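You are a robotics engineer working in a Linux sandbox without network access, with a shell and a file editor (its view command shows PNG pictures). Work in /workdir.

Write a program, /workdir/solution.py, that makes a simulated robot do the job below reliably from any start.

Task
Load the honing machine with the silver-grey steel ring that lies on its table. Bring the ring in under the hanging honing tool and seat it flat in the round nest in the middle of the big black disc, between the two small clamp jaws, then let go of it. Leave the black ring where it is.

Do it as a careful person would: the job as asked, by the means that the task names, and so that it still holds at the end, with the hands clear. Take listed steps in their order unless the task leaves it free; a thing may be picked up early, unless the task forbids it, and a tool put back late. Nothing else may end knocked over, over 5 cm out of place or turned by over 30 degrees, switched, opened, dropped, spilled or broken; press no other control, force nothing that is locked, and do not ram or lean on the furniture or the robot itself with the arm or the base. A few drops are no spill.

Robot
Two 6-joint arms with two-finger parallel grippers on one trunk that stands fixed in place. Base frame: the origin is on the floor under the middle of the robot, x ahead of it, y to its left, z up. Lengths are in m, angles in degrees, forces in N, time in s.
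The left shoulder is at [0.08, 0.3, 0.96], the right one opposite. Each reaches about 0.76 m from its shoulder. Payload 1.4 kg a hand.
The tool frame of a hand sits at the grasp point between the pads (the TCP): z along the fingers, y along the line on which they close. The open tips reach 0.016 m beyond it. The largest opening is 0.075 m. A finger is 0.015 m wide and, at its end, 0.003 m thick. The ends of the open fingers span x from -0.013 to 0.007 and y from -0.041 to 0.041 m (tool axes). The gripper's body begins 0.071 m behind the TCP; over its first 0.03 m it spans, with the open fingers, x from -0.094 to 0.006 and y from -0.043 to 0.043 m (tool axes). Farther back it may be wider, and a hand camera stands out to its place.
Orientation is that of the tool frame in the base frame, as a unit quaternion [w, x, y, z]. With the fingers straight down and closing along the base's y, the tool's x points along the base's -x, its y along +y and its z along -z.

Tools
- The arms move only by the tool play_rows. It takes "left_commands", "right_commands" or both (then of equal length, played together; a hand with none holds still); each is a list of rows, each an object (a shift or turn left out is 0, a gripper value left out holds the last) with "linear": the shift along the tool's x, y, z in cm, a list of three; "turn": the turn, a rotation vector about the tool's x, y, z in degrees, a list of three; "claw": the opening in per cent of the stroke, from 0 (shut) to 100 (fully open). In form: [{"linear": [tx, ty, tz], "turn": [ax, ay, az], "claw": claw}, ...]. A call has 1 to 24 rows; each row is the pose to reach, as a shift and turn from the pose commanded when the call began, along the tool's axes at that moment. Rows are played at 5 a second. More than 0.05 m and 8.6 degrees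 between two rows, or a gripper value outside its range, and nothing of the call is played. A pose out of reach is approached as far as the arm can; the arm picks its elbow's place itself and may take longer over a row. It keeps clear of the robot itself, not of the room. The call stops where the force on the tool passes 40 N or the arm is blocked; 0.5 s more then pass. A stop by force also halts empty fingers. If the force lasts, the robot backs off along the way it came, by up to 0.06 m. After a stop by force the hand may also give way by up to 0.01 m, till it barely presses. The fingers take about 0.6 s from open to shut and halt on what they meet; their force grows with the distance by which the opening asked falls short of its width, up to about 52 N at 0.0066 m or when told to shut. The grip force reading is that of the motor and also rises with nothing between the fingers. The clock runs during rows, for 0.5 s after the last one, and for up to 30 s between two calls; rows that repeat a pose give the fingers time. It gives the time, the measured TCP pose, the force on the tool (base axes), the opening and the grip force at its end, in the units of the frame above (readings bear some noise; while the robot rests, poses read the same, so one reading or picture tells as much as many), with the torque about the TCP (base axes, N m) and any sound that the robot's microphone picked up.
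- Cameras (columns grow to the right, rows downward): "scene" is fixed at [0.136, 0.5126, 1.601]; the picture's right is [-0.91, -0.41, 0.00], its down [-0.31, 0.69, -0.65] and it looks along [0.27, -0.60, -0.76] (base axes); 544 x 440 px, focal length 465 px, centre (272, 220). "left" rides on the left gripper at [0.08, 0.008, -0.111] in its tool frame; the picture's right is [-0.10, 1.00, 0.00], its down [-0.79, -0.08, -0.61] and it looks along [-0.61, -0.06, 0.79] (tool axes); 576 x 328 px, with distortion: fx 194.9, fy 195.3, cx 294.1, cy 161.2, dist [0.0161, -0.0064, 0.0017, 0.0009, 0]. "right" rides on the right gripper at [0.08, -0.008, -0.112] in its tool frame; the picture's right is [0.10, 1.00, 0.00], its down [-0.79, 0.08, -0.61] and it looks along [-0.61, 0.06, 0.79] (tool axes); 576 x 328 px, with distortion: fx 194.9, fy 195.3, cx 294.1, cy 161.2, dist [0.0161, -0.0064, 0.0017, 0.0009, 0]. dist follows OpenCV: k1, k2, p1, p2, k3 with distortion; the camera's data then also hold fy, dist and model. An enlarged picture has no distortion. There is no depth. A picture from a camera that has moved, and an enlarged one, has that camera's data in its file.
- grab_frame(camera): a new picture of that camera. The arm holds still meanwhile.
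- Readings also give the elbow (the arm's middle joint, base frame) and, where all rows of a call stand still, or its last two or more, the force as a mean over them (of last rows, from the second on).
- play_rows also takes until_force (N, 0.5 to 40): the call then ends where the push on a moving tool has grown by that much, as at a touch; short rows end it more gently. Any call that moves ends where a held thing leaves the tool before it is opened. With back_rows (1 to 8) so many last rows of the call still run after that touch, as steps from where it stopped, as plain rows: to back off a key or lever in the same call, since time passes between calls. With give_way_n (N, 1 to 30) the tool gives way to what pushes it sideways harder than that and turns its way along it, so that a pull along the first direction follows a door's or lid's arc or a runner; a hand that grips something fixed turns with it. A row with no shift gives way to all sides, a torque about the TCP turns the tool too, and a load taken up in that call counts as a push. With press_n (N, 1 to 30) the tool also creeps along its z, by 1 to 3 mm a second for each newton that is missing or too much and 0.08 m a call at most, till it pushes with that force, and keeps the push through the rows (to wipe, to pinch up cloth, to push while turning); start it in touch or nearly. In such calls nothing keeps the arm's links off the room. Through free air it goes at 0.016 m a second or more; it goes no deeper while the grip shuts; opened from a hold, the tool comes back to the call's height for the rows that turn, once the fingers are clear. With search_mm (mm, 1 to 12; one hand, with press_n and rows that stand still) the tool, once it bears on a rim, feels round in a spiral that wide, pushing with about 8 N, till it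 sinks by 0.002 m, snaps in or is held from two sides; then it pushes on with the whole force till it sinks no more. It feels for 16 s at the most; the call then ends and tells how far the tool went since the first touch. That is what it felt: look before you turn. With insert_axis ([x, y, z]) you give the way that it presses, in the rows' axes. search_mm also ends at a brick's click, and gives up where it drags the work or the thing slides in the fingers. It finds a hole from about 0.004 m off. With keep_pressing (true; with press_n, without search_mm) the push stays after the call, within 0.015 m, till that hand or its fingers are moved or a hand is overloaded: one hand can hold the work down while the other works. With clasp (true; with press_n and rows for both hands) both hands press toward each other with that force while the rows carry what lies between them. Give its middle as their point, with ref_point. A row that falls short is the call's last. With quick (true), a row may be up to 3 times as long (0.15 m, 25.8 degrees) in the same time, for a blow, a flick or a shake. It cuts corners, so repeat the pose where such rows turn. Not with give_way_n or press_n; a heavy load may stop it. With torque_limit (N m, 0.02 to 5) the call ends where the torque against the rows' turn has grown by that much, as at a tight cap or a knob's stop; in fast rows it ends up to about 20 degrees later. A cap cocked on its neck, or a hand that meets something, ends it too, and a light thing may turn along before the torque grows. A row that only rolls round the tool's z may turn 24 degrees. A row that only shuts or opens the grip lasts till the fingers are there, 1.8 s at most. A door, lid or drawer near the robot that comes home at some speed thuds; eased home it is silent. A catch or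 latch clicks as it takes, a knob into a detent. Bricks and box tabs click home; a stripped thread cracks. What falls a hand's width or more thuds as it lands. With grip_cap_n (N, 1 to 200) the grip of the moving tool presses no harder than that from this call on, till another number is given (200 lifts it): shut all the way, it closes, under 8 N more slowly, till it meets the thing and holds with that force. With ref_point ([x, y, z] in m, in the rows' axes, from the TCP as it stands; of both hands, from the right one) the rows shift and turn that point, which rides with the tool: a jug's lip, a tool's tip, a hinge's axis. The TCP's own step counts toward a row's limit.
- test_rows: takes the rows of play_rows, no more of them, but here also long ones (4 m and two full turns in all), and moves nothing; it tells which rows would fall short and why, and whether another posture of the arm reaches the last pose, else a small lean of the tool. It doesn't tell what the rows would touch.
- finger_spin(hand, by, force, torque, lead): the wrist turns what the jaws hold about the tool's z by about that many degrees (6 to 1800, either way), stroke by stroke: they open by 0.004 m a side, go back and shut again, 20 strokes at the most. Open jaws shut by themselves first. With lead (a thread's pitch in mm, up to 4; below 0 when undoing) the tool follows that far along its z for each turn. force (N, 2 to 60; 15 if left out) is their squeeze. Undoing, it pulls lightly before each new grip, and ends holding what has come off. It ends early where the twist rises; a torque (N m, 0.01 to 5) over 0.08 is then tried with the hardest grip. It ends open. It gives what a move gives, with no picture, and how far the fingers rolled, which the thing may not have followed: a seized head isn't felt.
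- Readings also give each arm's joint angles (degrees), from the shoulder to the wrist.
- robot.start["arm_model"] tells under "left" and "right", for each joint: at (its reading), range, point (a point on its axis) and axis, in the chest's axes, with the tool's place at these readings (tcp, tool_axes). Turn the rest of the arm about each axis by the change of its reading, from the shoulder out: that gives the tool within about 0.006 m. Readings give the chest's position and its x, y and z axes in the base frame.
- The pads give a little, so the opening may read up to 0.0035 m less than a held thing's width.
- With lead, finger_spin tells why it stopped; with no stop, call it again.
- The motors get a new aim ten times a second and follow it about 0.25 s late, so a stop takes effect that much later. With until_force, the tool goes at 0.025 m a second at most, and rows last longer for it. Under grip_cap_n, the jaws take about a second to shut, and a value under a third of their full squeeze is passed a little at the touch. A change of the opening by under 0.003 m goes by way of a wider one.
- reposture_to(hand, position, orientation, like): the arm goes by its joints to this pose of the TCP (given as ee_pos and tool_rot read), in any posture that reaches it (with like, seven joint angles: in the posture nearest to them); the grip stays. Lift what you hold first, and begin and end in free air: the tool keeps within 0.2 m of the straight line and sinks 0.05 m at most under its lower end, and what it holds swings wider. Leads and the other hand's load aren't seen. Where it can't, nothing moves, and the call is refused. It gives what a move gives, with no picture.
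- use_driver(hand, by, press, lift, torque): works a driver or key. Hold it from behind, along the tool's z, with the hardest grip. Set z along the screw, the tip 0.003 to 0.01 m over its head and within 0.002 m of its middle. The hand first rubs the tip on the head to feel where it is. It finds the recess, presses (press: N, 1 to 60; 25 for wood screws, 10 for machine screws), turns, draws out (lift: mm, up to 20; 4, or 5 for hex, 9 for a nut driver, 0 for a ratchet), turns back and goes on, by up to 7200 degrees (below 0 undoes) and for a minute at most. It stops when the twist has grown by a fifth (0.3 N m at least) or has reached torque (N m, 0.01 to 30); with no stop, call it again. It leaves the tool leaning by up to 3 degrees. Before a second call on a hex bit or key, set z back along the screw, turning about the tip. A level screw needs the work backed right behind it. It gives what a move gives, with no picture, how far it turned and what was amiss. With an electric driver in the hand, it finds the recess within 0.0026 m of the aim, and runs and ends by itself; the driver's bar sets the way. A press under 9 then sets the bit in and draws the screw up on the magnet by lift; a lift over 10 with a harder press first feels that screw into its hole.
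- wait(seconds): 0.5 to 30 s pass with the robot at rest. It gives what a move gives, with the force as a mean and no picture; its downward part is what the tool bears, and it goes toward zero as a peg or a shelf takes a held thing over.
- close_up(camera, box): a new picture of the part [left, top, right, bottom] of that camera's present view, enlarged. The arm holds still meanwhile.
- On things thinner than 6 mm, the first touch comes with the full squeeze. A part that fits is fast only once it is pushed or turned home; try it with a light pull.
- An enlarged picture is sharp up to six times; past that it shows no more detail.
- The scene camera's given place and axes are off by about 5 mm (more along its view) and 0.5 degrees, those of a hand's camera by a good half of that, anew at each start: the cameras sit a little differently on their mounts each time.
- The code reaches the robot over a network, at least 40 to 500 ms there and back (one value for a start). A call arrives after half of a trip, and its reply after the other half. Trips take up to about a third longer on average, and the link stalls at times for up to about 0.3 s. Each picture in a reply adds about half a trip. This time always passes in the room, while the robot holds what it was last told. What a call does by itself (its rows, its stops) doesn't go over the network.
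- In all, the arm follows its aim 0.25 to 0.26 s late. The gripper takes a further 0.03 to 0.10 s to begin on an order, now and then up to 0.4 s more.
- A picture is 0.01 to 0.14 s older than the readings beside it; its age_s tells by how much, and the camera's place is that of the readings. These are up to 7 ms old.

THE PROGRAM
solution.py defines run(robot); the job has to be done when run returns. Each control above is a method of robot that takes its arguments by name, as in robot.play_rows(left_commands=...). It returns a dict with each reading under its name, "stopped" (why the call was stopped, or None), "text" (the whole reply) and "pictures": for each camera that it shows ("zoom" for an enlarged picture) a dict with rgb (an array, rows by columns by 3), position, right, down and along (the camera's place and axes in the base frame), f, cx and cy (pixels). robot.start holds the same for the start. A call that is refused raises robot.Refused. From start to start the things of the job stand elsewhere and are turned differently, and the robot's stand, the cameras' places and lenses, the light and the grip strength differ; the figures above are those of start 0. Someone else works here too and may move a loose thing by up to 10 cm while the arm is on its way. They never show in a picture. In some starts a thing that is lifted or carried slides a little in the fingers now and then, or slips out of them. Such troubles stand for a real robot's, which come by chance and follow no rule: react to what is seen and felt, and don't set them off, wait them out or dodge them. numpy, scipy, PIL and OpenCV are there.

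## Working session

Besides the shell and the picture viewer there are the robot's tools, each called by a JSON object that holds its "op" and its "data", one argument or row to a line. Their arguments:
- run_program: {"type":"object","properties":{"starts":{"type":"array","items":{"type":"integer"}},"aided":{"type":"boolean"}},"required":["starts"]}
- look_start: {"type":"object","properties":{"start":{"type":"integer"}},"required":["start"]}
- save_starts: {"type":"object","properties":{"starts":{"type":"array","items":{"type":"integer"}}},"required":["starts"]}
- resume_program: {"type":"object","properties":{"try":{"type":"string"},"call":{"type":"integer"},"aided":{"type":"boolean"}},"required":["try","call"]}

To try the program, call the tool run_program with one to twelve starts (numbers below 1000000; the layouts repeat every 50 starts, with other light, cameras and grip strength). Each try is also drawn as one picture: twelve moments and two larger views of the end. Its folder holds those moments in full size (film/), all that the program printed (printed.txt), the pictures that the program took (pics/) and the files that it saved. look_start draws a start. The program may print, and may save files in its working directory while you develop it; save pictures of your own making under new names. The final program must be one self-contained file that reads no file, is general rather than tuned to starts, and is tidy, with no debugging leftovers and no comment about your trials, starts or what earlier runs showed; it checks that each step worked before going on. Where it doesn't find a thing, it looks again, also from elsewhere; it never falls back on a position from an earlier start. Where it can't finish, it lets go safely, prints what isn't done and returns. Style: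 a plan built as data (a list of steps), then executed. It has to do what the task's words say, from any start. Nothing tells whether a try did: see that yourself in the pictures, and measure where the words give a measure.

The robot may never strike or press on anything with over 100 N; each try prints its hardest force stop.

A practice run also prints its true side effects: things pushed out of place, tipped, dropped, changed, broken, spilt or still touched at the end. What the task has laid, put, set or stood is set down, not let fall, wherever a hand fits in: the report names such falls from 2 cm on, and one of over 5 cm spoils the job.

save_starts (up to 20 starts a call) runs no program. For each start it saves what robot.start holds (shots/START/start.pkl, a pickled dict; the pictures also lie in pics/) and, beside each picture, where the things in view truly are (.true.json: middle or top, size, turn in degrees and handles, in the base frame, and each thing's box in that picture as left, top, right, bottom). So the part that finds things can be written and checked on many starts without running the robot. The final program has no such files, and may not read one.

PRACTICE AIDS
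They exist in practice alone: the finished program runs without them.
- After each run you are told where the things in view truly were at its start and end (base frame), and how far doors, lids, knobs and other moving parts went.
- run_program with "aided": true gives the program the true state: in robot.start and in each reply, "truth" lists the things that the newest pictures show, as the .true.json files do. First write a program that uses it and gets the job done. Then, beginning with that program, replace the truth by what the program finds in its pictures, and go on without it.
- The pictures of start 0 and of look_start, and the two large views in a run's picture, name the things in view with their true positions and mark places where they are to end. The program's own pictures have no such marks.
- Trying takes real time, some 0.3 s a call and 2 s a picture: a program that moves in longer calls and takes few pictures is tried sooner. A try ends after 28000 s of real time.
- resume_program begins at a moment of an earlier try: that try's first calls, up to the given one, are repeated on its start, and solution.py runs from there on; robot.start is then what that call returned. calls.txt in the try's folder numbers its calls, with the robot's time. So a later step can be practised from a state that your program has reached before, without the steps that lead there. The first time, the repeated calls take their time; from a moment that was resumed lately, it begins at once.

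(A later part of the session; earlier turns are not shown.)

```bash
cd /workdir && cat runs/021_start0/debug.txt | sed 's/  */ /g' | cut -c1-250 | head -70; echo ------; cat runs/021_start12/debug.txt | sed 's/  */ /g' | cut -c1-250 | head -45
```

```text
== find the nest t 0.0 call 0
FORCED BLIND
 fit NEST sup 0.00 moved [0. 0. 0.] turned [0. 0. 0.] in-machine 
 #2 t3.1 miss [ -1.6 -0.3 -55.7] hand [ 305.2 301.9 1030.7] [ 0.5 -0.2 0.2] ask [-0.1 1.1 -9. 9. -0.1 0.1] got [-0.1 -2.8 -9. 9. -0.2 0.4] lag [ -0.2 4.8 -18.3 14. -0.1 -0.2] elb 88.0 w 74.9 L0.0 TRUE ring [-214. -90. -30.] tilt 0
 #3 t7.1 miss [ 0.7 0.7 -50.4] hand [ 307.5 302.9 1036. ] [-37.6 25.6 0.9] ask [-5. -9. 1.6 -5. -9. -9. ] got [-5. -9. 9. -9. -9. -9.] lag [ -0.2 4.1 -16.1 12.1 -0.5 -0.3] elb 105.2 w 74.9 L0.0 TRUE ring [-214. -90. -30.] tilt 0
 fit NEST sup 0.56 moved [-3.1 2.6 1.5] turned [ 0.1 -0.2 0. ] in-machine 
 #5 t12.6 miss [ -1.5 0.7 -80. ] hand [ 395.6 -300.2 1005.5] [ 0.1 -0.5 0.3] ask [ 0. 9. -9. 9. -0. 0.] got [ 0.1 -1.1 -9. 9. -0.1 0. ] lag [ -0. 14.1 -41.9 28.1 -0.1 0.1] elb 67.4 w 75.1 L0.0 TRUE ring [-214. -90. -30.] tilt 0
 #6 t16.8 miss [ -1.9 -0.2 -76.5] hand [ 395.2 -301.1 1009. ] [44.9 25.1 0.2] ask [-3.9 -9. 1.8 -3.7 -9. -9. ] got [-4. -9. 9. -9. -9. -9.] lag [ -0.1 4.9 -24.7 19.6 -0.1 -0.2] elb 93.1 w 75.1 L0.0 TRUE ring [-214. -90. -30.] tilt 0
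 fit NEST sup 0.57 moved [ 4.9 5.3 -1.2] turned [0. 0.1 0. ] in-machine 
== choose the arm t 16.8 call 7
 fit FINGERS sup 0.71 moved [-1.9 -0.6 0.7] turned [0. 0. 0.] in-machine [-223.6 -273. 120.9]
== free the hand t 16.8 call 8
== look over the table t 16.8 call 8
 #9 t23.9 miss [ -2. 0.4 -82.6] hand [-281.8 -40.9 17.4] [ 8.1 37.3 -0.7] ask [ 9. -5.9 9. -9. 9. 9. ] got [ 9. -1.5 9. -9. 9. 9. ] lag [ 0.1 -3.2 -15.1 18.7 0.4 0.3] elb 122.5 w 75.1 L0.0 TRUE ring [-214. -90. -30.] tilt 0
 fit NEST_ON_DISC sup 0.58 moved [ 15.7 2.5 -19.8] turned [-1. 2.3 2.1] in-machine [ 15.7 2.5 -14.8]
 fit NEST_ON_DISC sup 0.58 moved [15.3 2.3 -4.5] turned [-1.1 2.2 1.9] in-machine [ 15.3 2.3 -14.5]
 fit NEST_ON_DISC sup 0.58 moved [14.8 2.2 10.8] turned [-1. 2.2 2.3] in-machine [ 14.8 2.2 -14.2]
 fit NEST_ON_DISC sup 0.58 moved [ 15. 2.2 -34.3] turned [-1. 2.2 2. ] in-machine [ 15. 2.2 -14.3]
 fit RING sup 0.67 moved [ 9. 5.8 -1.5] turned [-0.2 0.8 0. ] in-machine [-167. 153.8 -31.5]
 fit RING sup 0.54 moved [ 2.2 0.3 -0.5] turned [-0.2 1.4 0. ] in-machine [-215.8 -87.7 -30.5]
 fit RING sup 0.49 moved [-3.3 -1.4 5.7] turned [ 5. -4.9 0. ] in-machine [-223.3 270.6 -24.3]
 brightness 28 white 152 at [-167. 153.8 -31.5]
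 brightness 93 white 152 at [-215.8 -87.7 -30.5]
 brightness 117 white 152 at [-223.3 270.6 -24.3]
 brightness 28 white 152 at [-167. 153.8 -31.5]
 brightness 93 white 152 at [-215.8 -87.7 -30.5]
 brightness 117 white 152 at [-223.3 270.6 -24.3]
 fit RING sup 0.50 moved [1.2 0.2 0.2] turned [ 0.4 -2.1 -0. ] in-machine [-214.6 -87.5 -30.3]
 brightness 135 white 182 at [-214.6 -87.5 -30.3]
 fit RING sup 0.22 moved [-4.2 -4.6 1.2] turned [0.6 0.6 0.1] in-machine [-227.5 265.9 -23.1]
 fit RING sup 0.31 moved [-1.9 -1.5 -4.4] turned [-5. -2.8 -0.7] in-machine [-142. 136.7 -26.5]
 fit RING sup 0.32 moved [ 1.7 2. -3.2] turned [-8.7 -0.7 -1.9] in-machine [-145.4 130.1 -25.3]
 fit RING sup 0.33 moved [-3.1 8.1 -3.9] turned [-3.2 6. -1.6] in-machine [-156.7 125.7 -26. ]
 fit RING sup 0.20 moved [0.6 1.7 0.8] turned [-1. 8.7 -1.3] in-machine [-158.8 108.4 -21.3]
 fit RING sup 0.21 moved [ 4. -0.7 1.6] turned [ 9.9 10.1 1.4] in-machine [-160.7 94.9 -20.5]
 fit RING sup 0.21 moved [-2.4 5.6 4.2] turned [ 8.4 11.8 1. ] in-machine [-171.9 89.9 -17.9]
 fit RING sup 0.19 moved [-0. -2.5 2.7] turned [9.4 5.2 2. ] in-machine [-173.6 70.1 -19.4]
 fit RING sup 0.19 moved [ 0.2 -6.8 -2. ] turned [-1.8 -1. -0.4] in-machine [-176.8 54. -24.1]
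 fit RING sup 0.25 moved [ 0.1 -3.4 2.4] turned [10.6 4.5 2.6] in-machine [-179.8 45.4 -19.7]
 fit RING sup 0.27 moved [-1.3 -0.2 0.2] turned [ 4.5 -4.9 1.4] in-machine [-183.5 36.6 -21.9]
 fit RING sup 0.32 moved [ 3.9 -4.1 10.9] turned [5.8 3.4 1.5] in-machine [-179.9 20.5 -11.2]
 fit RING sup 0.30 moved [-3.2 3. -7.4] turned [-2.5 5.8 -0.8] in-machine [-187.9 15.3 -29.5]
 fit RING sup 0.30 moved [ 4.7 -3.8 10.6] turned [-2.5 3. -0.7] in-machine [-180.3 -3.8 -11.5]
 fit RING sup 0.32 moved [-1.5 -2.3 -3.1] turned [-5.6 -2.6 -1.6] in-machine [-186.2 -14.6 -25.3]
 fit RING sup 0.35 moved [-2.1 -2.1 -3.1] turned [ 7.6 -0.7 2. ] in-machine [-185.8 -26.7 -25.2]
 fit RING sup 0.33 moved [ 0.7 -2.1 -1.3] turned [-4.2 7.6 -0.8] in-machine [-181.4 -38.9 -23.4]
 fit RING sup 0.32 moved [ 1.2 5.8 -0.9] turned [-3. 4.5 -0.6] in-machine [-178.8 -43.1 -23. ]
 fit RING sup 0.30 moved [-0.3 2.6 -7.8] turned [-3.6 2.2 -0.8] in-machine [-177.3 -58.2 -29.9]
 fit RING sup 0.28 moved [-0.7 -4.9 6.1] turned [0.6 3.6 0.5] in-machine [-174.3 -77.5 -16. ]
 fit RING sup 0.30 moved [1.3 3. 4.4] turned [ 1.2 -1.8 0.1] in-machine [-168.2 -81.2 -17.7]
 fit RING sup 0.25 moved [ 3.7 -3. -0.3] turned [-3.7 3.5 -0.5] in-machine [-161. -98.6 -22.4]
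 fit RING sup 0.27 moved [ 1.4 7. -0.7] turned [-6.3 1.8 -1.3] in-machine [-158. -99.8 -22.8]
 fit RING sup 0.20 moved [2.8 8.8 3.6] turned [-2.9 2.1 -0.4] in-machine [-150.8 -108.7 -18.5]
 fit RING sup 0.27 moved [ 4.3 3. -0.4] turned [6.2 0.6 1.5] in-machine [-142.9 -125. -22.5]
 fit RING sup 0.28 moved [3.6 5.6 4. ] turned [-7.4 11.4 0.2] in-machine [-136.5 -132.6 -18.1]
 fit RING sup 0.61 moved [ 0.7 -0.2 -10.7] turned [-0.5 5.5 0. ] in-machine [ 0.7 -0.2 -8.7]
 fit RING sup 0.26 moved [ 3.6 10. 1.6] turned [-0.6 2.7 0. ] in-machine [ 3.6 10. 11.6]
 fit RING sup 0.21 moved [-0.5 -1.8 -2.7] turned [-1.9 3.1 0. ] in-machine [ -0.5 -19.8 7.3]
 fit RING sup 0.22 moved [-1.6 -3.1 0.8] turned [-5.8 -0.4 0. ] in-machine [-1.6 14.9 10.8]
 fit RING sup 0.26 moved [-2.5 4.7 -1.6] turned [0.4 3.5 0. ] in-machine [-20.5 4.7 8.4]
 fit RING sup 0.22 moved [-3.8 -2. 1.6] turned [-1.3 -0.9 0. ] in-machine [-21.8 -20. 11.6]
 fit RING sup 0.30 moved [-2.1 0.6 -3.4] turned [-1.3 6.1 0. ] in-machine [-20.1 18.6 6.6]
 fit RING sup 0.30 moved [-5.2 0.1 0.9] turned [0.6 3.3 0. ] in-machine [-41.2 0.1 10.9]
 fit RING sup 0.35 moved [ -4.5 0.7 -14.7] turned [0.3 5.6 0. ] in-machine [-40.5 -17.3 -4.7]
 fit RING sup 0.36 moved [ 3. -3. -3.8] turned [-3.9 11.3 0. ] in-machine [-33. 15. 6.2]
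 fit RING sup 0.28 moved [ 0.9 1.4 -0.3] turned [-1.4 4. 0. ] in-machine [18.9 1.4 9.7]
 fit RING sup 0.15 moved [-6.2 -1.7 -2.7] turned [-2.8 -2.5 0. ] in-machine [ 11.8 -19.7 7.3]
 fit RING sup 0.20 moved [3.9 3.5 1.4] turned [-2.1 -6.8 0. ] in-machine [21.9 21.5 11.4]
 fit RING sup 0.23 moved [3.5 5.8 0.7] turned [-10.7 -4.7 -1.2] in-machine [-22.5 50.9 3.2]
 fit RING sup 0.26 moved [1.2 4.6 4.1] turned [ 2. 3.6 -1.3] in-machine [-31. 60.4 1.7]
------
== find the nest t 0.0 call 0
FORCED BLIND
 fit NEST sup 0.00 moved [0. 0. 0.] turned [0. 0. 0.] in-machine 
 #2 t3.1 miss [ -1.1 1. -81. ] hand [ 396.8 301.3 1004.6] [ 0. -0.5 -0.2] ask [ 0. 9. -9. 9. 0.1 -0. ] got [-0.1 -0.9 -9. 9. 0.2 0. ] lag [ 0.1 13.7 -41.8 28.1 0.1 -0.1] elb 67.3 w 74.9 L0.0 TRUE ring [-209. -66. -30.] tilt 0
 #3 t7.4 miss [ -2.9 0.4 -77.2] hand [ 395.1 300.7 1008.5] [-44.7 24.5 -0.7] ask [-3.7 -9. 1.4 -3.4 -9. -9. ] got [-3.7 -9. 9. -9. -9. -9. ] lag [ -0.1 4.4 -24.3 18.9 -0.4 -0.4] elb 92.3 w 74.9 L0.0 TRUE ring [-209. -66. -30.] tilt 0
 fit NEST sup 0.59 moved [ 1.3 -2.6 -4.8] turned [-0. 0. 0.] in-machine 
== choose the arm t 7.4 call 4
 fit FINGERS sup 0.75 moved [ 2.9 -1.6 2.5] turned [0. 0. 0.] in-machine [-359.2 247.7 133.8]
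== free the hand t 7.4 call 5
== look over the table t 7.4 call 5
 #6 t14.8 miss [ -1.4 -0.4 -81.4] hand [-281.4 30.3 18.6] [-6.5 37.3 0.1] ask [ 9. 9. -7. -9. 9. 9.] got [ 9. 9. 6.4 -9. 9. 9. ] lag [ 0.3 -2.4 -14.1 16.6 0.7 0.5] elb 98.7 w 74.9 L0.0 TRUE ring [-209. -66. -30.] tilt 0
 fit NEST_ON_DISC sup 0.57 moved [-23.6 12. 17.2] turned [ 0.5 -1.4 2. ] in-machine [-23.6 12. 22.2]
 fit NEST_ON_DISC sup 0.56 moved [-23.7 12.3 32.1] turned [ 0.5 -1.3 1.7] in-machine [-23.7 12.3 22.1]
 fit NEST_ON_DISC sup 0.57 moved [-23.6 12. 47.1] turned [ 0.5 -1.3 2. ] in-machine [-23.6 12. 22.1]
 fit NEST_ON_DISC sup 0.57 moved [-23.8 12.3 2.1] turned [ 0.5 -1.3 1.7] in-machine [-23.8 12.3 22.1]
 fit RING sup 0.64 moved [ 5. 5. -0.8] turned [-1.2 0.7 0. ] in-machine [-167. 163. -30.8]
 fit RING sup 0.54 moved [-1.8 -1.5 0.3] turned [-0.2 -0.7 0. ] in-machine [-213.8 -57.5 -29.7]
 fit RING sup 0.25 moved [-2. 1.5 -0.1] turned [-0. 0.4 0. ] in-machine [-190. 105.5 -30.1]
 brightness 33 white 177 at [-167. 163. -30.8]
 brightness 84 white 177 at [-213.8 -57.5 -29.7]
 brightness 33 white 177 at [-167. 163. -30.8]
 brightness 84 white 177 at [-213.8 -57.5 -29.7]
 fit RING sup 0.47 moved [ 1.3 -0.6 0.2] turned [-0.1 -0.5 -0. ] in-machine [-212.5 -58.1 -29.5]
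 brightness 99 white 153 at [-212.5 -58.1 -29.5]
 fit RING sup 0.36 moved [ 0.5 2.9 -5.7] turned [-6.3 3. -1.9] in-machine [-139.7 141.1 -27.9]
 fit RING sup 0.29 moved [-3.4 11.8 -3. ] turned [4.1 2.8 0.5] in-machine [-150.5 139.8 -25.1]
 fit RING sup 0.21 moved [-1.2 2.1 -2. ] turned [-0.4 7.6 -1.1] in-machine [-154.7 119.6 -24.2]
 fit RING sup 0.22 moved [-0.2 -3.6 -5.6] turned [12.4 -0.5 3.1] in-machine [-159.6 103.2 -27.7]
 fit RING sup 0.24 moved [-6. -0.5 -3.7] turned [7.3 0.9 1.7] in-machine [-170.7 95.1 -25.8]
 fit RING sup 0.21 moved [-3.9 -0.8 -2.8] turned [ 4.6 -0.6 1.2] in-machine [-173.3 83.4 -24.9]
 fit RING sup 0.23 moved [-3.1 9.3 2.5] turned [-1.6 9.1 -1.2] in-machine [-176.7 81.9 -19.6]
 fit RING sup 0.23 moved [ 7.3 -6.4 9.5] turned [5.3 2.1 1.3] in-machine [-169.8 54.5 -12.6]
 fit RING sup 0.25 moved [-0.4 -3.6 10.6] turned [-1.3 6.8 -0.7] in-machine [-180.4 45.3 -11.5]
 fit RING sup 0.33 moved [ 3.2 -2.2 -1.5] turned [2.5 6.7 0.4] in-machine [-179. 34.6 -23.6]
 fit RING sup 0.32 moved [0.8 9.7 6.6] turned [ 1.5 -3.8 0.5] in-machine [-183. 34.2 -15.5]
 fit RING sup 0.32 moved [-0. 4.7 10.7] turned [1.1 6.2 0.2] in-machine [-184.7 17. -11.4]
 fit RING sup 0.32 moved [-3.2 -2.9 -6.2] turned [-3.3 5.5 -0.9] in-machine [-188.2 -2.9 -28.3]
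 fit RING sup 0.32 moved [-6.1 5. -5.5] turned [-7.2 6.7 -1.9] in-machine [-190.8 -7.3 -27.6]
 fit RING sup 0.30 moved [ 6.4 -2. -1.9] turned [ 1.5 -5.1 0.3] in-machine [-177.3 -26.6 -24. ]
 fit RING sup 0.29 moved [-0.2 8. -3. ] turned [-9. -2. -2.5] in-machine [-182.3 -28.8 -25.1]
 fit RING sup 0.27 moved [ 4. 3.4 -3.2] turned [ 2.2 -10.5 -0. ] in-machine [-175.9 -45.5 -25.3]
 fit RING sup 0.23 moved [ 7.4 3.6 -0.5] turned [-2.2 2.6 -0.4] in-machine [-169.6 -57.2 -22.6]
 fit RING sup 0.24 moved [-2.4 -0.7 -7.9] turned [-2.8 -6.6 -1.3] in-machine [-176. -73.4 -30. ]
 fit RING sup 0.21 moved [-1.9 4.9 2.9] turned [-3.2 7.7 -0.1] in-machine [-171.4 -79.3 -19.2]
 fit RING sup 0.20 moved [ 2.6 13.1 0.4] turned [0.1 3.7 0.4] in-machine [-162.1 -82.5 -21.7]
```

View /workdir/runs/021_start0/film.png

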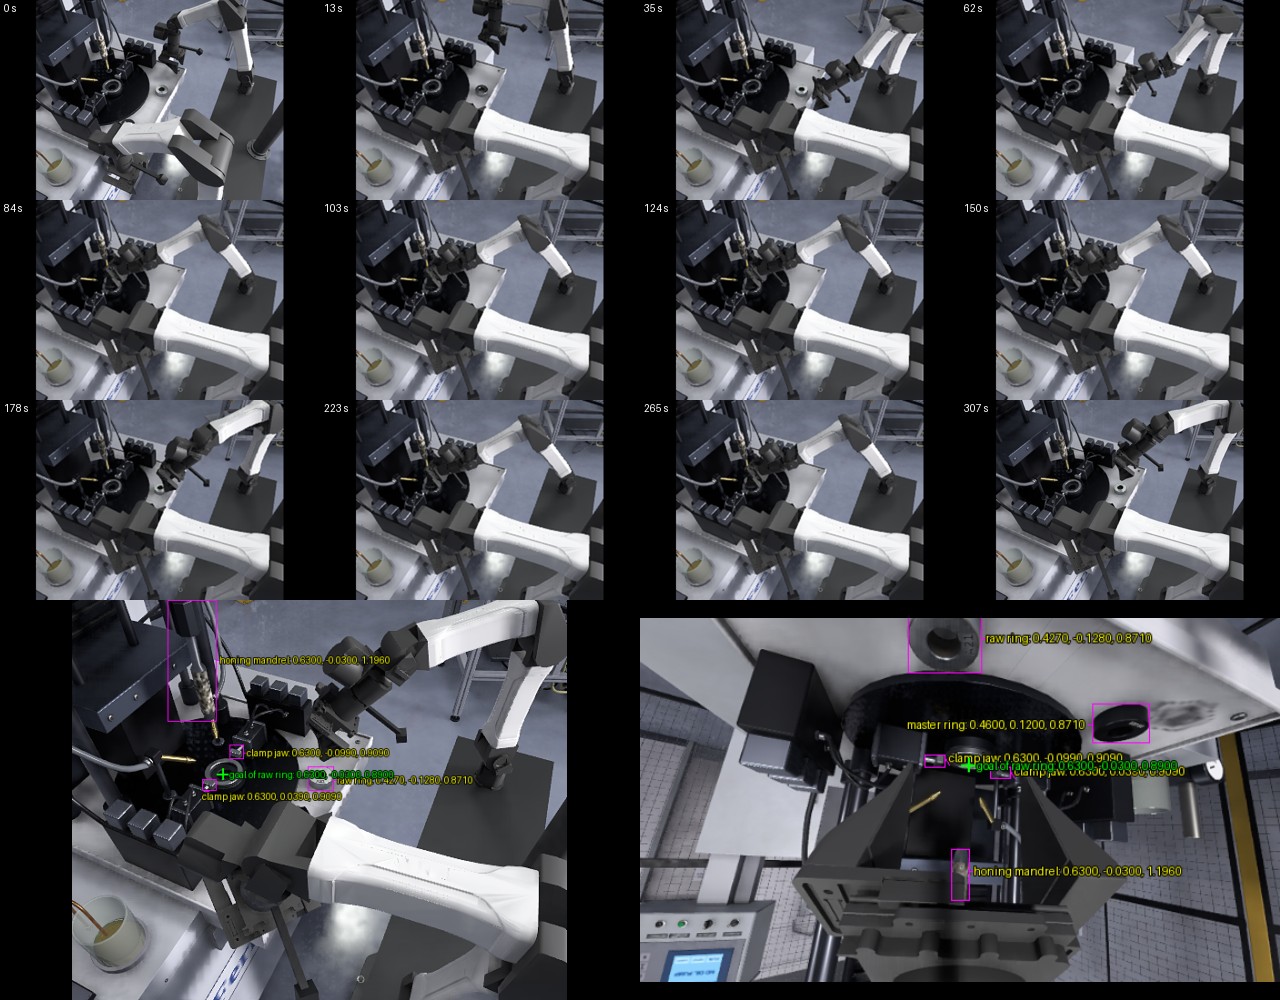

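```bash
cd /workdir; ls; cat build.sh; wc -l src/*; cat src/c_arm.py
```

```text
F.pkl
S.pkl
build.sh
dev.py
drops.py
e1.py
e2.py
e3.py
explib.py
fits.pkl
geo.py
kin.py
m1.png
m2.png
mont.py
parts.py
pics
runs
shots
solution.py
src
src_v1
start0
summ.py
t1.py
t10.py
t11.py
t12.py
t13.py
t14.py
t15.py
t16.py
t2.py
t3.py
t4.py
t5.py
t6.py
t7.py
t8.py
t9.py
vis.py
xl.py
#!/bin/sh
cd /workdir
if [ "$1" = final ]; then cat src/[a-y]_*.py > solution.py; else cat src/[a-z]_*.py > solution.py; fi
python3 -c "import solution"
  292 src/a_vision.py
  110 src/b_things.py
  173 src/c_arm.py
  416 src/d_job.py
  110 src/z_debug.py
 1101 total
# ----------------------------------------------------------------------------------------- the arm

OPEN, LOOSE, SHUT = 0.075, 0.068, 0.045  # openings of the fingers
RING_WEIGHT = 3.77  # N


def eased(count):
    return (1 - np.cos(np.linspace(0, np.pi, count + 1)[1:])) / 2


class Arm:
    """One arm with its hand camera.

    The joints are soft, so each is aimed past its goal by what load and friction will take off.
    The hand's axes are read a few degrees wrong; twist holds what the camera has shown of that.
    """

    JOINTS = [0, 1, 3, 4, 5, 6]
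    SHOULDER, ELBOW, WRIST = 1, 2, [3, 4]
    STIFFNESS = np.radians([80.0, 80.0, 80.0, 10.0, 10.0, 10.0])  # N m per degree
    STRAIGHTEST = 26.0  # the elbow's angle; straighter than this, the arm follows badly
    BEND = np.array([0.0, -0.5, 1.0, -0.5, 0.0, 0.0])  # bends the elbow and hardly moves the hand

    def __init__(self, robot, side):
        self.robot, self.side = robot, side
        model, chest = robot.start["arm_model"][side], np.array(robot.start["chest position"])
        self.home = np.array(model["at"])[self.JOINTS]
        self.pivots = np.array(model["point"])[self.JOINTS] + chest
        self.hinges = unit(np.array(model["axis"])[self.JOINTS])
        self.home_pose = Pose(model["tcp"] + chest, turn(turn_of(np.array(model["tool_axes"]).T)))
        self.aim, self.trim, self.load = self.home.copy(), np.zeros(6), 0.0
        self.twist, self.mount_error = Pose(), Pose()
        self.take(robot.start)
        self.lens = View(robot.start["pictures"][side])
        self.mount = self.pose.inverse() @ self.lens.camera

    def take(self, reply):
        w, x, y, z = reply[f"{self.side}_tool_rot"]
        self.read = Pose(reply[f"{self.side}_ee_pos"], Rotation.from_quat([x, y, z, w]).as_matrix())
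        self.joints = np.array(reply[f"{self.side}_joint angles"])[self.JOINTS]
        self.opening = reply[f"{self.side}_grip_width"]

    @property
    def pose(self):
        return self.read @ self.twist

    def forward(self, joints, point=(0, 0, 0)):
        """The tool's pose at these joint angles, and how a point of it moves and turns with each joint."""
        link, hinges, pivots = Pose(), [], []
        for pivot, hinge, angle in zip(self.pivots, self.hinges, joints - self.home):
            hinges.append(link.axes @ hinge)
            pivots.append(link.outward(pivot))
            axes = turn(hinge * angle)
            link = link @ Pose(pivot - axes @ pivot, axes)
        pose = link @ self.home_pose @ self.twist
        return pose, np.radians(np.c_[np.cross(hinges, pose.outward(point) - pivots), np.degrees(hinges)].T)

    def solve(self, goal, joints, firmness=0.001):
        """Joint angles for a pose. Beyond reach, a degree of the axes weighs as much as firmness in m."""
        joints, weights = np.array(joints), np.repeat([1.0, firmness], 3)
        for _ in range(60):
            pose, jac = self.forward(joints)
            miss = weights * np.r_[goal.place - pose.place, turn_of(goal.axes @ pose.axes.T)]
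            jac = jac * weights[:, None]
            step = np.linalg.lstsq(jac, miss, rcond=1e-4)[0]
            if joints[self.ELBOW] <= self.STRAIGHTEST and step[self.ELBOW] < 0:
                jac[:, self.ELBOW] = 0
                step = np.linalg.lstsq(jac, miss, rcond=1e-4)[0]
            joints += step / max(1.0, np.abs(step).max() / 15)
            joints[self.ELBOW] = max(joints[self.ELBOW], self.STRAIGHTEST)
            if np.abs(step).max() < 0.01:
                break
        return joints

    def shoulder_turn(self, joints, rise):
        """The turn of the shoulder alone that raises the hand by so much."""
        return np.eye(6)[self.SHOULDER] * rise / self.forward(joints)[1][2, self.SHOULDER]

    def heading(self, place):
        """The yaw in which the arm stretches out towards a place."""
        return bearing(place - self.pivots[0])

    def spare_reach(self, goal):
        """How much farther than this pose the arm can reach, up to 0.03 m."""
        beyond = goal.shifted(0.03 * unit((goal.place - self.pivots[0]) * [1, 1, 0]))
        reached = self.forward(self.solve(beyond, self.joints, firmness=0.05))[0]
        return 0.03 - np.linalg.norm(beyond.place - reached.place)

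    def points(self, opening):
        """Points all over the hand, in the tool frame."""
        finger = np.vstack([np.linspace(a, b, 5) for edge in FINGER_EDGES for a, b in zip(edge, edge[1:])])
        finger = finger / 1000 + [0, opening / 2, 0]
        case = self.mount.outward(np.array(CAMERA_CASE) / 1000)
        return np.vstack([finger, finger * [1, -1, 1], np.array(BODY) / 1000, case])

    def rest_aim(self, joints, load):
        """The aim that holds the joints at these angles under this share of the ring's weight."""
        rise = np.degrees(self.forward(joints, (0, 0, 0.011))[1][2])
        return joints + self.trim + load * RING_WEIGHT * rise / self.STIFFNESS

    def friction(self, joints):
        """The angles by which the joints trail their aims; the shoulder's grows as the arm stretches."""
        return np.array([0.22, 1.2 - joints[self.ELBOW] / 230, 0.45, 0.55, 0.35, 0.33])

    def play(self, aims, opening=None):
        """Send the joints through these aims; tells why the arm was stopped, if it was."""
        claw = {} if opening is None else {"claw": 100 * opening / OPEN}
        spaced = []
        for a, b in zip([self.aim, *aims], aims):
            spaced += list(np.linspace(a, b, 2 + int(self.forward(a)[0].steps_to(self.forward(b)[0], 0.045, 7.5)))[1:])
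        for first in range(0, len(spaced), 24):
            batch = spaced[first:first + 24]
            origin, *poses = (self.forward(aim)[0] @ self.twist.inverse() for aim in [self.aim, *batch])
            rows = [{"linear": (100 * origin.inward(pose.place)).tolist(),
                     "turn": turn_of(origin.axes.T @ pose.axes).tolist(), **claw} for pose in poses]
            reply = self.robot.play_rows(**{f"{self.side}_commands": rows})
            self.take(reply)
            self.aim = self.joints if reply["stopped"] else batch[-1]
            if reply["stopped"]:
                return reply["stopped"]
        return None

    def follow(self, path, load, touching):
        """Take the joints along a path while the load changes evenly, and learn from what they miss."""
        previous, aims, friction = self.joints, [], self.friction(path[-1])
        lead = (self.aim - self.rest_aim(previous, self.load)).clip(-friction, friction)
        for joints, share in zip(path, eased(len(path))):
            lead = (np.where(joints == previous, 0.7, 1.0) * lead + 4 * (joints - previous)).clip(-friction, friction)
            aim = self.rest_aim(joints, self.load + share * (load - self.load)) + lead
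            aims.append(aim + self.BEND * max(0.0, self.STRAIGHTEST - 2 - aim[self.ELBOW]))
            previous = joints
        self.load = load
        stopped = self.play(aims + aims[-1:] * 2)
        if not stopped and not touching:
            self.trim = (self.trim + 0.4 * (previous - self.joints)).clip(-0.6 * friction, 0.6 * friction)
        return stopped

    def move(self, goal, pace=0.025, load=None, touching=False):
        """Go straight to a pose, at up to pace per row, ending with this share of the ring's weight."""
        start, load = self.pose, self.load if load is None else load
        path = [self.joints]
        for share in eased(2 + int(1.6 * start.steps_to(goal, pace, 6))):
            path.append(self.solve(start.towards(goal, share), path[-1]))
        return self.follow(path[1:], load, touching)

    def nudge(self, change=0.0, load=None, touching=False):
        """Turn some joints a little while the others rest, so that their friction cannot jolt the hand."""
        path = [self.joints + share * change for share in eased(4 + int(2 * np.abs(change).max()))]
        return self.follow(path, self.load if load is None else load, touching)

    def set_fingers(self, opening):
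        return self.play([self.aim] * 4, opening)

    def rest(self):
        self.take(self.robot.wait(seconds=0.5))

    def look(self, points=None):
        """A picture from the hand's camera, enlarged round the points if any are given."""
        if points is None:
            view = View(self.robot.grab_frame(camera=self.side)["pictures"][self.side])
        else:
            self.lens.camera = self.pose @ self.mount_error @ self.mount
            view = View(self.robot.close_up(camera=self.side, box=self.lens.box_round(points))["pictures"]["zoom"])
        view.camera = self.pose @ self.mount_error @ self.read.inverse() @ view.camera
        return view

    def square_up(self, seen):
        """Twist the hand's axes so that a thing just seen stands square; gives the move of all that was seen."""
        before = self.pose
        self.twist = Pose(axes=self.read.axes.T @ seen.axes.T @ before.axes)
        return self.pose @ before.inverse()
```

```bash
cd /workdir; cat src/d_job.py
```

```text
# ----------------------------------------------------------------------------------------- the job

NEST_HEIGHT, NEST_AREA = 0.89, ((0.45, 0.95), (-0.35, 0.35))  # where to search, in the base frame
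LOOKOUTS = [(-0.28, 0.0, 0.10, 38), (-0.26, -0.12, 0.14, 30), (-0.26, 0.12, 0.14, 30)]  # the hand's x, y, z, slant
APPROACH = [(0.070, 0.020, 0.006), (0.048, 0.005, 0.003)]  # over and behind the grip; how far off the ring may be
BEFORE = np.array([-0.095, 0.0, 0.022])  # the carried ring's place before it goes under the tool
HOVER = 0.019  # its height while it is centred
SHELF = -0.206  # the x at which it is set down between the disc and the table's lip
SILVER = 0.25  # the least brightness of the silver ring, as a share of the table's
RING_FOUND, NEST_FOUND = 0.44, 0.47  # the least support of a fit
SHORT = 0.0007  # the ring is aimed this much short, as a touch from below pushes the hand outwards
AFRESH = "free the hand"


class Setback(Exception):
    """A step did not work; the job goes on from the step named."""

    def __init__(self, what, resume=AFRESH):
        super().__init__(what)
        self.resume = resume


def tightness(margin):
    return np.exp(-margin / 0.003)


class Job:
    """What is known so far, and the steps.

    machine and ring are poses as the hand's camera last saw them, grip is the hand's pose to take the ring,
    held is the ring's pose in the hand, and seat is where the ring is to end, in the machine's frame.
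    """

    def __init__(self, robot):
        self.robot = robot
        self.arms = {side: Arm(robot, side) for side in ("left", "right")}
        self.arm = self.machine = self.ring = self.grip = self.held = self.seat = None
        self.others, self.regrips = [], 0

    # Choosing poses

    def facing(self, place, share=1.0):
        """A level pose at a place of the machine, turned by this share of the arm's heading there."""
        return Pose(place, turn([0, 0, share * self.arm.heading(self.machine.outward(place))]))

    def room_at(self, hands, opening, drums=()):
        points = self.arm.points(opening)
        return room(np.vstack([hand.outward(points) for hand in hands]), [*self.others, *drums])

    def best_seat(self, held, leans=range(-4, 5)):
        """The ring's pose in the nest that leaves the hand the most room and reach, and how awkward it is."""
        options = []
        for lean, share in product(leans, (1.0, 0.7, 0.4)):
            seat = self.facing([0, 0, 0], share) @ Pose(axes=turn([0, lean, 0]))
            hand = seat @ held.inverse()
            space = self.room_at([hand.shifted(z * UP) for z in (0.003, HOVER + 0.005)], LOOSE)
            reach = self.arm.spare_reach(self.machine @ hand)
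            options.append((seat, tightness(space) + tightness(reach) + (lean / 4) ** 2))
        return min(options, key=lambda option: option[1])

    def best_grip(self):
        """The hand's pose to take the ring: one that also suits the nest, if the ring's place allows it."""
        reach = self.arm.spare_reach(self.machine @ self.facing([0, 0, 0]) @ hold(64, 0))
        past = np.clip(reach - 0.008, -0.004, 0.002)
        ring = self.machine.inverse() @ self.ring
        heading, options = self.arm.heading(self.ring.place), []
        for slant in (*range(20, 60, 4), *range(60, 67), 70, 74):
            awkward = min(self.best_seat(hold(slant, past).inverse(), leans=[0])[1], 4 + abs(slant - 63) / 50)
            for swing in range(-60, 61, 10):
                across = turn([0, 0, heading + swing])[:, 1]
                hand = pinched(ring, across) @ hold(slant, past)
                way = [approach(hand, over, behind) for over, behind, _ in APPROACH]
                space = self.room_at([hand, *way], OPEN, [NEST_DRUM])
                cost = awkward + tightness(space - 0.002) + (6 * across @ ring.axes[:, 2]) ** 2
                options.append((cost + ((swing + 0.3 * heading) / 80) ** 2, space, self.machine @ hand))
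        for _, space, hand in sorted(options, key=lambda option: option[0]):
            if space > -0.004 and self.arm.spare_reach(hand) > -0.003:
                return hand
        raise Setback("there is no room to grip the ring")

    def judge_hold(self, awkward):
        barely_held = self.held.inward(TIP)[2] > RING.top - 0.002 and self.regrips < 2
        if awkward or barely_held:
            self.regrips += 1
            raise Setback("the ring has to be gripped anew")

    # Looking

    def overviews(self):
        """Views of the whole machine, each with the heights at which its camera may take the nest to be."""
        yield View(self.robot.grab_frame(camera="scene")["pictures"]["scene"]), [NEST_HEIGHT]
        for arm in self.arms.values():
            place = arm.home_pose.place + 0.2 * UP
            arm.move(Pose(place, arm.pose.axes))
            arm.move(Pose(place, hand_axes(bearing(np.mean(NEST_AREA, axis=1) - place[:2]), 25)))
            yield arm.look(), NEST_HEIGHT + np.arange(-0.04, 0.041, 0.008)

    def adopt(self, machine, view):
        """Take over the machine's pose as seen in this view, with the hand's axes set by it."""
        correction = self.arm.square_up(machine)
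        self.machine, view.camera = Pose(correction.outward(machine.place)), correction @ view.camera

    def see_nest(self, view, spread, ring):
        """Find the nest in a close view, partly hidden by the ring; tells whether it was found."""
        tries = [(self.machine, spread, 1 + 150 * spread)]
        tries += [(self.machine.shifted(rise * UP), 0.004 + spread, 2) for rise in (0, 0.012, -0.012)]
        machine, support = best_fit(view, NEST, tries, [(RING, ring)])
        if support > NEST_FOUND:
            self.adopt(machine, view)
        return support > NEST_FOUND

    def see_hold(self, view, trust):
        """Find the ring in the fingers, where it may have slid; tells whether it was found.

        Small sideways changes are mostly error of the fit, so they are taken over only by the share trust.
        """
        hand = self.arm.pose
        guess = hand @ self.held
        tries = [(guess, 0.002, 2), (guess, 0.005, 5), (guess.shifted(-0.007 * UP), 0.004, 8)]
        ring, support = best_fit(view, RING, tries, [(NEST, self.machine)])
        if support > RING_FOUND:
            seen = pinched(hand.inverse() @ ring, np.array([0.0, 1.0, 0.0]))
            change = (seen.inward(TIP) - self.held.inward(TIP)) * [1, 1, 0]
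            self.held = seen @ Pose((1 - trust) * change) if np.linalg.norm(change) < 0.003 else seen
        return support > RING_FOUND

    def see_ring_and_nest(self, spread):
        """Look at the held ring and the nest in one picture; gives the ring in the machine's frame."""
        for margin in (0.005 + spread, 0.03):
            ring = self.arm.pose @ self.held
            view = self.arm.look(np.vstack([ring.outward(RING.hull(0.008)), self.machine.outward(NEST.hull(margin))]))
            if self.see_hold(view, 0.5) and self.see_nest(view, spread, self.arm.pose @ self.held):
                return self.held_ring()
            self.arm.rest()
        raise Setback("the ring and the nest are not both seen", "lift the ring")

    def see_loose_ring(self, view, tries):
        """Find the ring in a close view; gives its pose or None, and the support.

        The empty nest looks much like a ring, so a ring on the nest has to hide some of its edges.
        """
        ring, support = best_fit(view, RING, tries, [(NEST, self.machine)])
        if np.hypot(*self.machine.inward(ring.place)[:2]) < NEST.radius:
            whole, unhidden = (fit(view, NEST, self.machine, 0.004, 2, cover)[1] for cover in ((), [(RING, ring)]))
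            if whole > max(NEST_FOUND, unhidden - 0.05):
                return None, 0.0
        return ring if support > RING_FOUND else None, support

    def see_silver_ring(self, view):
        """Search a view of the table for the silver ring, and then look closer; gives its pose or None."""
        least = SILVER * table_brightness(view, self.machine)
        rings = lying_rings(view, self.machine)
        dark = [self.machine.inward(ring.place) for ring in rings if brightness(view, ring) < least]
        self.others = [(x, y, RING.radius, TABLE, z + RING.top) for x, y, z in dark]
        groups = [[ring] for ring in rings if brightness(view, ring) >= least]
        groups += [[self.machine @ place for place in places] for places in ODD_PLACES]
        best, best_support = None, 0.0
        for guesses in groups:
            close = self.arm.look(np.vstack([guess.outward(RING.hull(0.013)) for guess in guesses]))
            ring, support = self.see_loose_ring(close, [(guess, 0.005, 6) for guess in guesses])
            if ring and support > best_support and brightness(close, ring) >= least:
                best, best_support = ring, support
            if best_support > RING_FOUND + 0.08:
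                break
        return best

    # Moving

    def gripping(self):
        return abs(self.arm.opening - 2 * RING.radius) < 0.004

    def check(self, stopped):
        if self.held is not None and not self.gripping():
            self.held, self.arm.load = None, 0.0
            raise Setback("the ring has left the fingers")
        if stopped:
            raise Setback(f"the arm was stopped ({stopped})")

    def go(self, goal, within=np.inf, **how):
        """Move the hand to a pose, and correct a few times if it is to come within a distance of it."""
        self.check(self.arm.move(goal, **how))
        for _ in range(3):
            if np.linalg.norm(goal.place - self.arm.pose.place) > within:
                self.check(self.arm.move(goal))

    def held_ring(self):
        """The held ring's pose in the machine's frame."""
        return self.machine.inverse() @ self.arm.pose @ self.held

    def carry(self, ring, **how):
        """Bring the held ring to a pose in the machine's frame."""
        self.go(self.machine @ ring @ self.held.inverse(), **how)

    def hover(self):
        """The hand's pose from which the shoulder alone lowers the ring into its seat."""
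        joints = self.arm.solve(self.machine @ self.seat @ self.held.inverse(), self.arm.joints)
        return self.arm.forward(joints + self.arm.shoulder_turn(joints, HOVER))[0]

    def put_down(self):
        """Set the held ring on a free spot at the front of the table."""
        def freedom(y):
            return min([0.15] + [np.hypot(x - SHELF, other - y) for x, other, *_ in self.others]) - 0.1 * y

        self.lift()
        if self.held_ring().place[0] > BEFORE[0] + 0.01:
            self.carry(Pose(BEFORE, self.held_ring().axes))
        spot = self.facing([SHELF, max(np.linspace(-0.09, 0.09, 7), key=freedom), TABLE], 0.7)
        self.carry(spot.shifted(0.04 * UP), pace=0.02)
        self.carry(spot, pace=0.008, touching=True)
        self.check(self.arm.nudge(load=0.0, touching=True))

    def back_away(self):
        """Rise a little, so that the low camera clears what lies behind it, and then go back and up."""
        if self.machine.inward(self.arm.pose.place)[2] < 0.04:
            self.check(self.arm.nudge(self.arm.shoulder_turn(self.arm.joints, 0.02)))
        hand = self.arm.pose
        rise = 0.085 - self.machine.inward(hand.place)[2]
        if rise > 0.01:
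            self.go(hand.shifted(rise * UP - 0.07 * hand.axes[:, 2] * [1, 1, 0]), pace=0.015)

    # Steps

    def find_nest(self):
        for view, heights in self.overviews():
            score, x, y, z = max((*circle_votes(view, Pose([0, 0, z]), NEST_AREA, NEST_CIRCLES)[0], z) for z in heights)
            nest, support = fit(view, NEST, Pose([x, y, z]), 0.004, 0.3)
            if score > 0.45 and support > 0.4:
                self.machine = Pose(nest.place)
                return
        raise Setback("the nest is not seen", "find the nest")

    def choose_arm(self):
        """Take the nearer arm, and find out from its fingertips how its camera sits."""
        self.arm = arm = self.arms["left" if self.machine.place[1] > 0 else "right"]
        fingers = Fingers(arm.opening, FINGER_OUTLINE)
        seen, support = fit(arm.look(arm.pose.outward(fingers.starts * [1.3, 1.2, 1.3])), fingers, arm.pose, 0.003, 0)
        if support > 0.5:
            arm.mount_error = Pose(-arm.pose.inward(seen.place))

    def free_hand(self):
        if self.held is not None:
            self.put_down()
            self.held = None
        if self.arm.opening < OPEN - 0.004:
            self.arm.set_fingers(OPEN)
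        self.back_away()

    def survey(self):
        aside = 0.03 if self.arm.side == "left" else -0.04
        for x, y, z, slant in LOOKOUTS:
            place = self.machine.outward([x, y + aside, z])
            self.go(Pose(place, hand_axes(bearing(self.machine.place - place), slant)), pace=0.035)
            view = self.arm.look()
            tries = [(self.machine.shifted(rise * UP), 0.016, 3) for rise in (0.005, -0.01, -0.025, 0.02)]
            machine, support = best_fit(view, NEST_ON_DISC, tries)
            if support < NEST_FOUND:
                continue
            self.adopt(machine, view)
            ring = self.see_silver_ring(view)
            if ring is None:
                continue
            self.ring = Pose(ring.place) if ring.tilt() < 6 else ring
            if np.linalg.norm(self.machine.inward(ring.place)) < RIM:
                raise Setback("the ring lies in the nest already", "check the seat")
            return
        raise Setback("the silver ring is not seen")

    def line_up(self):
        self.grip = self.best_grip()
        for over, behind, spread in APPROACH:
            self.go(approach(self.grip, over, behind))
            view = self.arm.look(self.ring.outward(RING.hull(2 * spread + 0.005)))
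            ring, _ = self.see_loose_ring(view, [(self.ring, spread, 2), (self.ring, 2 * spread, 4)])
            if ring is None:
                raise Setback("the ring is no longer where it was")
            drift = ring.place - self.ring.place
            if np.linalg.norm(drift) < 0.015:  # so little comes from the arm's readings, and holds for the nest too
                self.machine = self.machine.shifted(drift)
            across = turn([0, 0, bearing(self.grip.axes[:, 1])])[:, 0]
            self.grip = pinched(ring, across) @ pinched(self.ring, across).inverse() @ self.grip
            self.ring = ring

    def grip_ring(self):
        self.go(self.grip, within=0.002, pace=0.012)
        self.arm.set_fingers(SHUT)
        if not self.gripping():
            raise Setback("the fingers missed the ring")
        self.held = pinched(self.arm.pose.inverse() @ self.ring, np.array([0.0, 1.0, 0.0]))

    def lift(self):
        if self.arm.load < 0.9:
            self.check(self.arm.nudge(load=0.9, touching=True))
        ring = self.held_ring()
        self.carry(ring.shifted(min(0.04, 0.02 - ring.place[2]) * UP), load=1.0, pace=0.015, within=0.006)

    def check_hold(self):
        for margin in (0.013, 0.03):
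            if self.see_hold(self.arm.look((self.arm.pose @ self.held).outward(RING.hull(margin))), 1.0):
                return self.judge_hold(not 57 < 180 - self.held.tilt() < 71)
            self.arm.rest()
        raise Setback("the ring is not seen in the fingers")

    def bring_before(self):
        self.carry(self.facing(BEFORE, 0.3), pace=0.02)
        self.see_ring_and_nest(0.007)
        self.seat, cost = self.best_seat(self.held)
        self.judge_hold(cost > 3 + self.regrips)

    def bring_under(self):
        ring = self.held_ring()
        if not HOVER - 0.004 < ring.place[2] < HOVER + 0.009:
            self.carry(Pose(BEFORE + [0.01, 0, 0], ring.axes), within=0.005)
        self.go(self.hover(), pace=0.012)

    def centre(self):
        """Steer with the wrist until lowering by the shoulder will land the ring in the nest."""
        for attempt in range(10):
            ring, joints = self.see_ring_and_nest(0.0015 if attempt else 0.003), self.arm.joints
            motion = self.arm.forward(joints, self.held.place)[1][:3]
            miss = (ring.outward([SHORT, 0, 0]) + motion @ self.arm.shoulder_turn(joints, RIM - ring.place[2]))[:2]
            if ring.place[2] < RIM - 0.003 or np.linalg.norm(miss) < 0.0009 + 0.0001 * attempt:
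                return
            landing = motion[:2] - np.outer(motion[:2, Arm.SHOULDER], motion[2]) / motion[2, Arm.SHOULDER]
            change = np.zeros(6)
            change[Arm.WRIST] = np.linalg.solve(landing[:, Arm.WRIST], -miss)
            change[np.abs(change) < 0.2] = 0
            height = ring.place[2] + motion[2] @ change
            if not RIM + 0.003 < height < HOVER + 0.008:
                change += self.arm.shoulder_turn(joints, HOVER - height)
            after = self.machine.inverse() @ self.arm.forward(joints + change)[0] @ self.held
            askew = Pose(axes=self.seat.axes.T @ after.axes).tilt() > 4.5
            cramped = self.room_at([Pose(0.005 * UP, after.axes) @ self.held.inverse()], LOOSE) < -0.001
            if askew or (cramped and attempt < 6):
                self.go(self.hover())
            else:
                self.check(self.arm.nudge(change))

    def lower(self):
        drop = self.held_ring().place[2] + 0.002
        self.check(self.arm.nudge(self.arm.shoulder_turn(self.arm.joints, -drop), touching=True))
        *aside, height = self.see_ring_and_nest(0.0015).place
        if height > RIM - (0.001 if np.hypot(*aside) < 0.0015 else 0.003):
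            raise Setback("the ring has not gone into the nest", "centre the ring over the nest")
        self.check(self.arm.nudge(load=0.0, touching=True))

    def let_go(self):
        self.held = None
        self.arm.set_fingers(LOOSE)
        if self.gripping():
            raise Setback("the fingers have not opened")
        self.back_away()

    def check_seat(self):
        self.go(self.machine @ self.facing([0, 0, 0], 0.7) @ Pose([-0.10, 0, 0.08], hand_axes(0, 50)))
        view = self.arm.look(self.machine.outward(NEST.hull(0.02)))
        if not self.see_nest(view, 0.005, self.machine):
            raise Setback("the nest is not seen from close by")
        tries = [(self.machine, 0.003, 3), (self.machine.shifted(0.005 * UP), 0.005, 7)]
        self.ring, _ = self.see_loose_ring(view, tries)
        if self.ring is None:
            raise Setback("the ring is not seen in the nest")
        ring = self.machine.inverse() @ self.ring
        if np.hypot(*ring.place[:2]) > 0.004 or ring.place[2] > 0.003 or ring.tilt() > 4:
            self.arm.set_fingers(OPEN)
            raise Setback("the ring does not lie flat in the nest", "line up with the ring")

    def withdraw(self):
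        self.go(self.machine @ self.facing([0, 0, 0], 0.7) @ Pose([-0.25, 0, 0.12], hand_axes(0, 40)))


Step = namedtuple("Step", "name action")
PLAN = [Step("find the nest", Job.find_nest),
        Step("choose the arm", Job.choose_arm),
        Step("free the hand", Job.free_hand),
        Step("look over the table", Job.survey),
        Step("line up with the ring", Job.line_up),
        Step("grip the ring", Job.grip_ring),
        Step("lift the ring", Job.lift),
        Step("check the hold", Job.check_hold),
        Step("bring the ring before the nest", Job.bring_before),
        Step("bring the ring under the tool", Job.bring_under),
        Step("centre the ring over the nest", Job.centre),
        Step("lower the ring into the nest", Job.lower),
        Step("let go", Job.let_go),
        Step("check the seat", Job.check_seat),
        Step("withdraw", Job.withdraw)]
MOST_SETBACKS = 6  # at one step; every third one starts afresh


def give_up(job, undone):
    """Leave the ring lying and the hand clear, and tell what is not done."""
    for _ in range(3 if job.arm else 0):
        try:
            job.free_hand()
            job.withdraw()
            break
        except (Setback, job.robot.Refused) as trouble:
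            print(f"letting go: {trouble}")
    print("Not done: " + "; ".join(undone))


def run(robot):
    job, names, setbacks = Job(robot), [step.name for step in PLAN], Counter()
    index = 0
    while index < len(PLAN):
        try:
            PLAN[index].action(job)
            index += 1
        except (Setback, robot.Refused) as setback:
            print(f"{names[index]}: {setback}")
            setbacks[index] += 1
            if setbacks[index] >= MOST_SETBACKS:
                return give_up(job, names[index:])
            resume = getattr(setback, "resume", AFRESH) if setbacks[index] % 3 else AFRESH
            index = names.index(resume) if job.arm else 0
    print("Done: the ring lies flat in the nest.")
```

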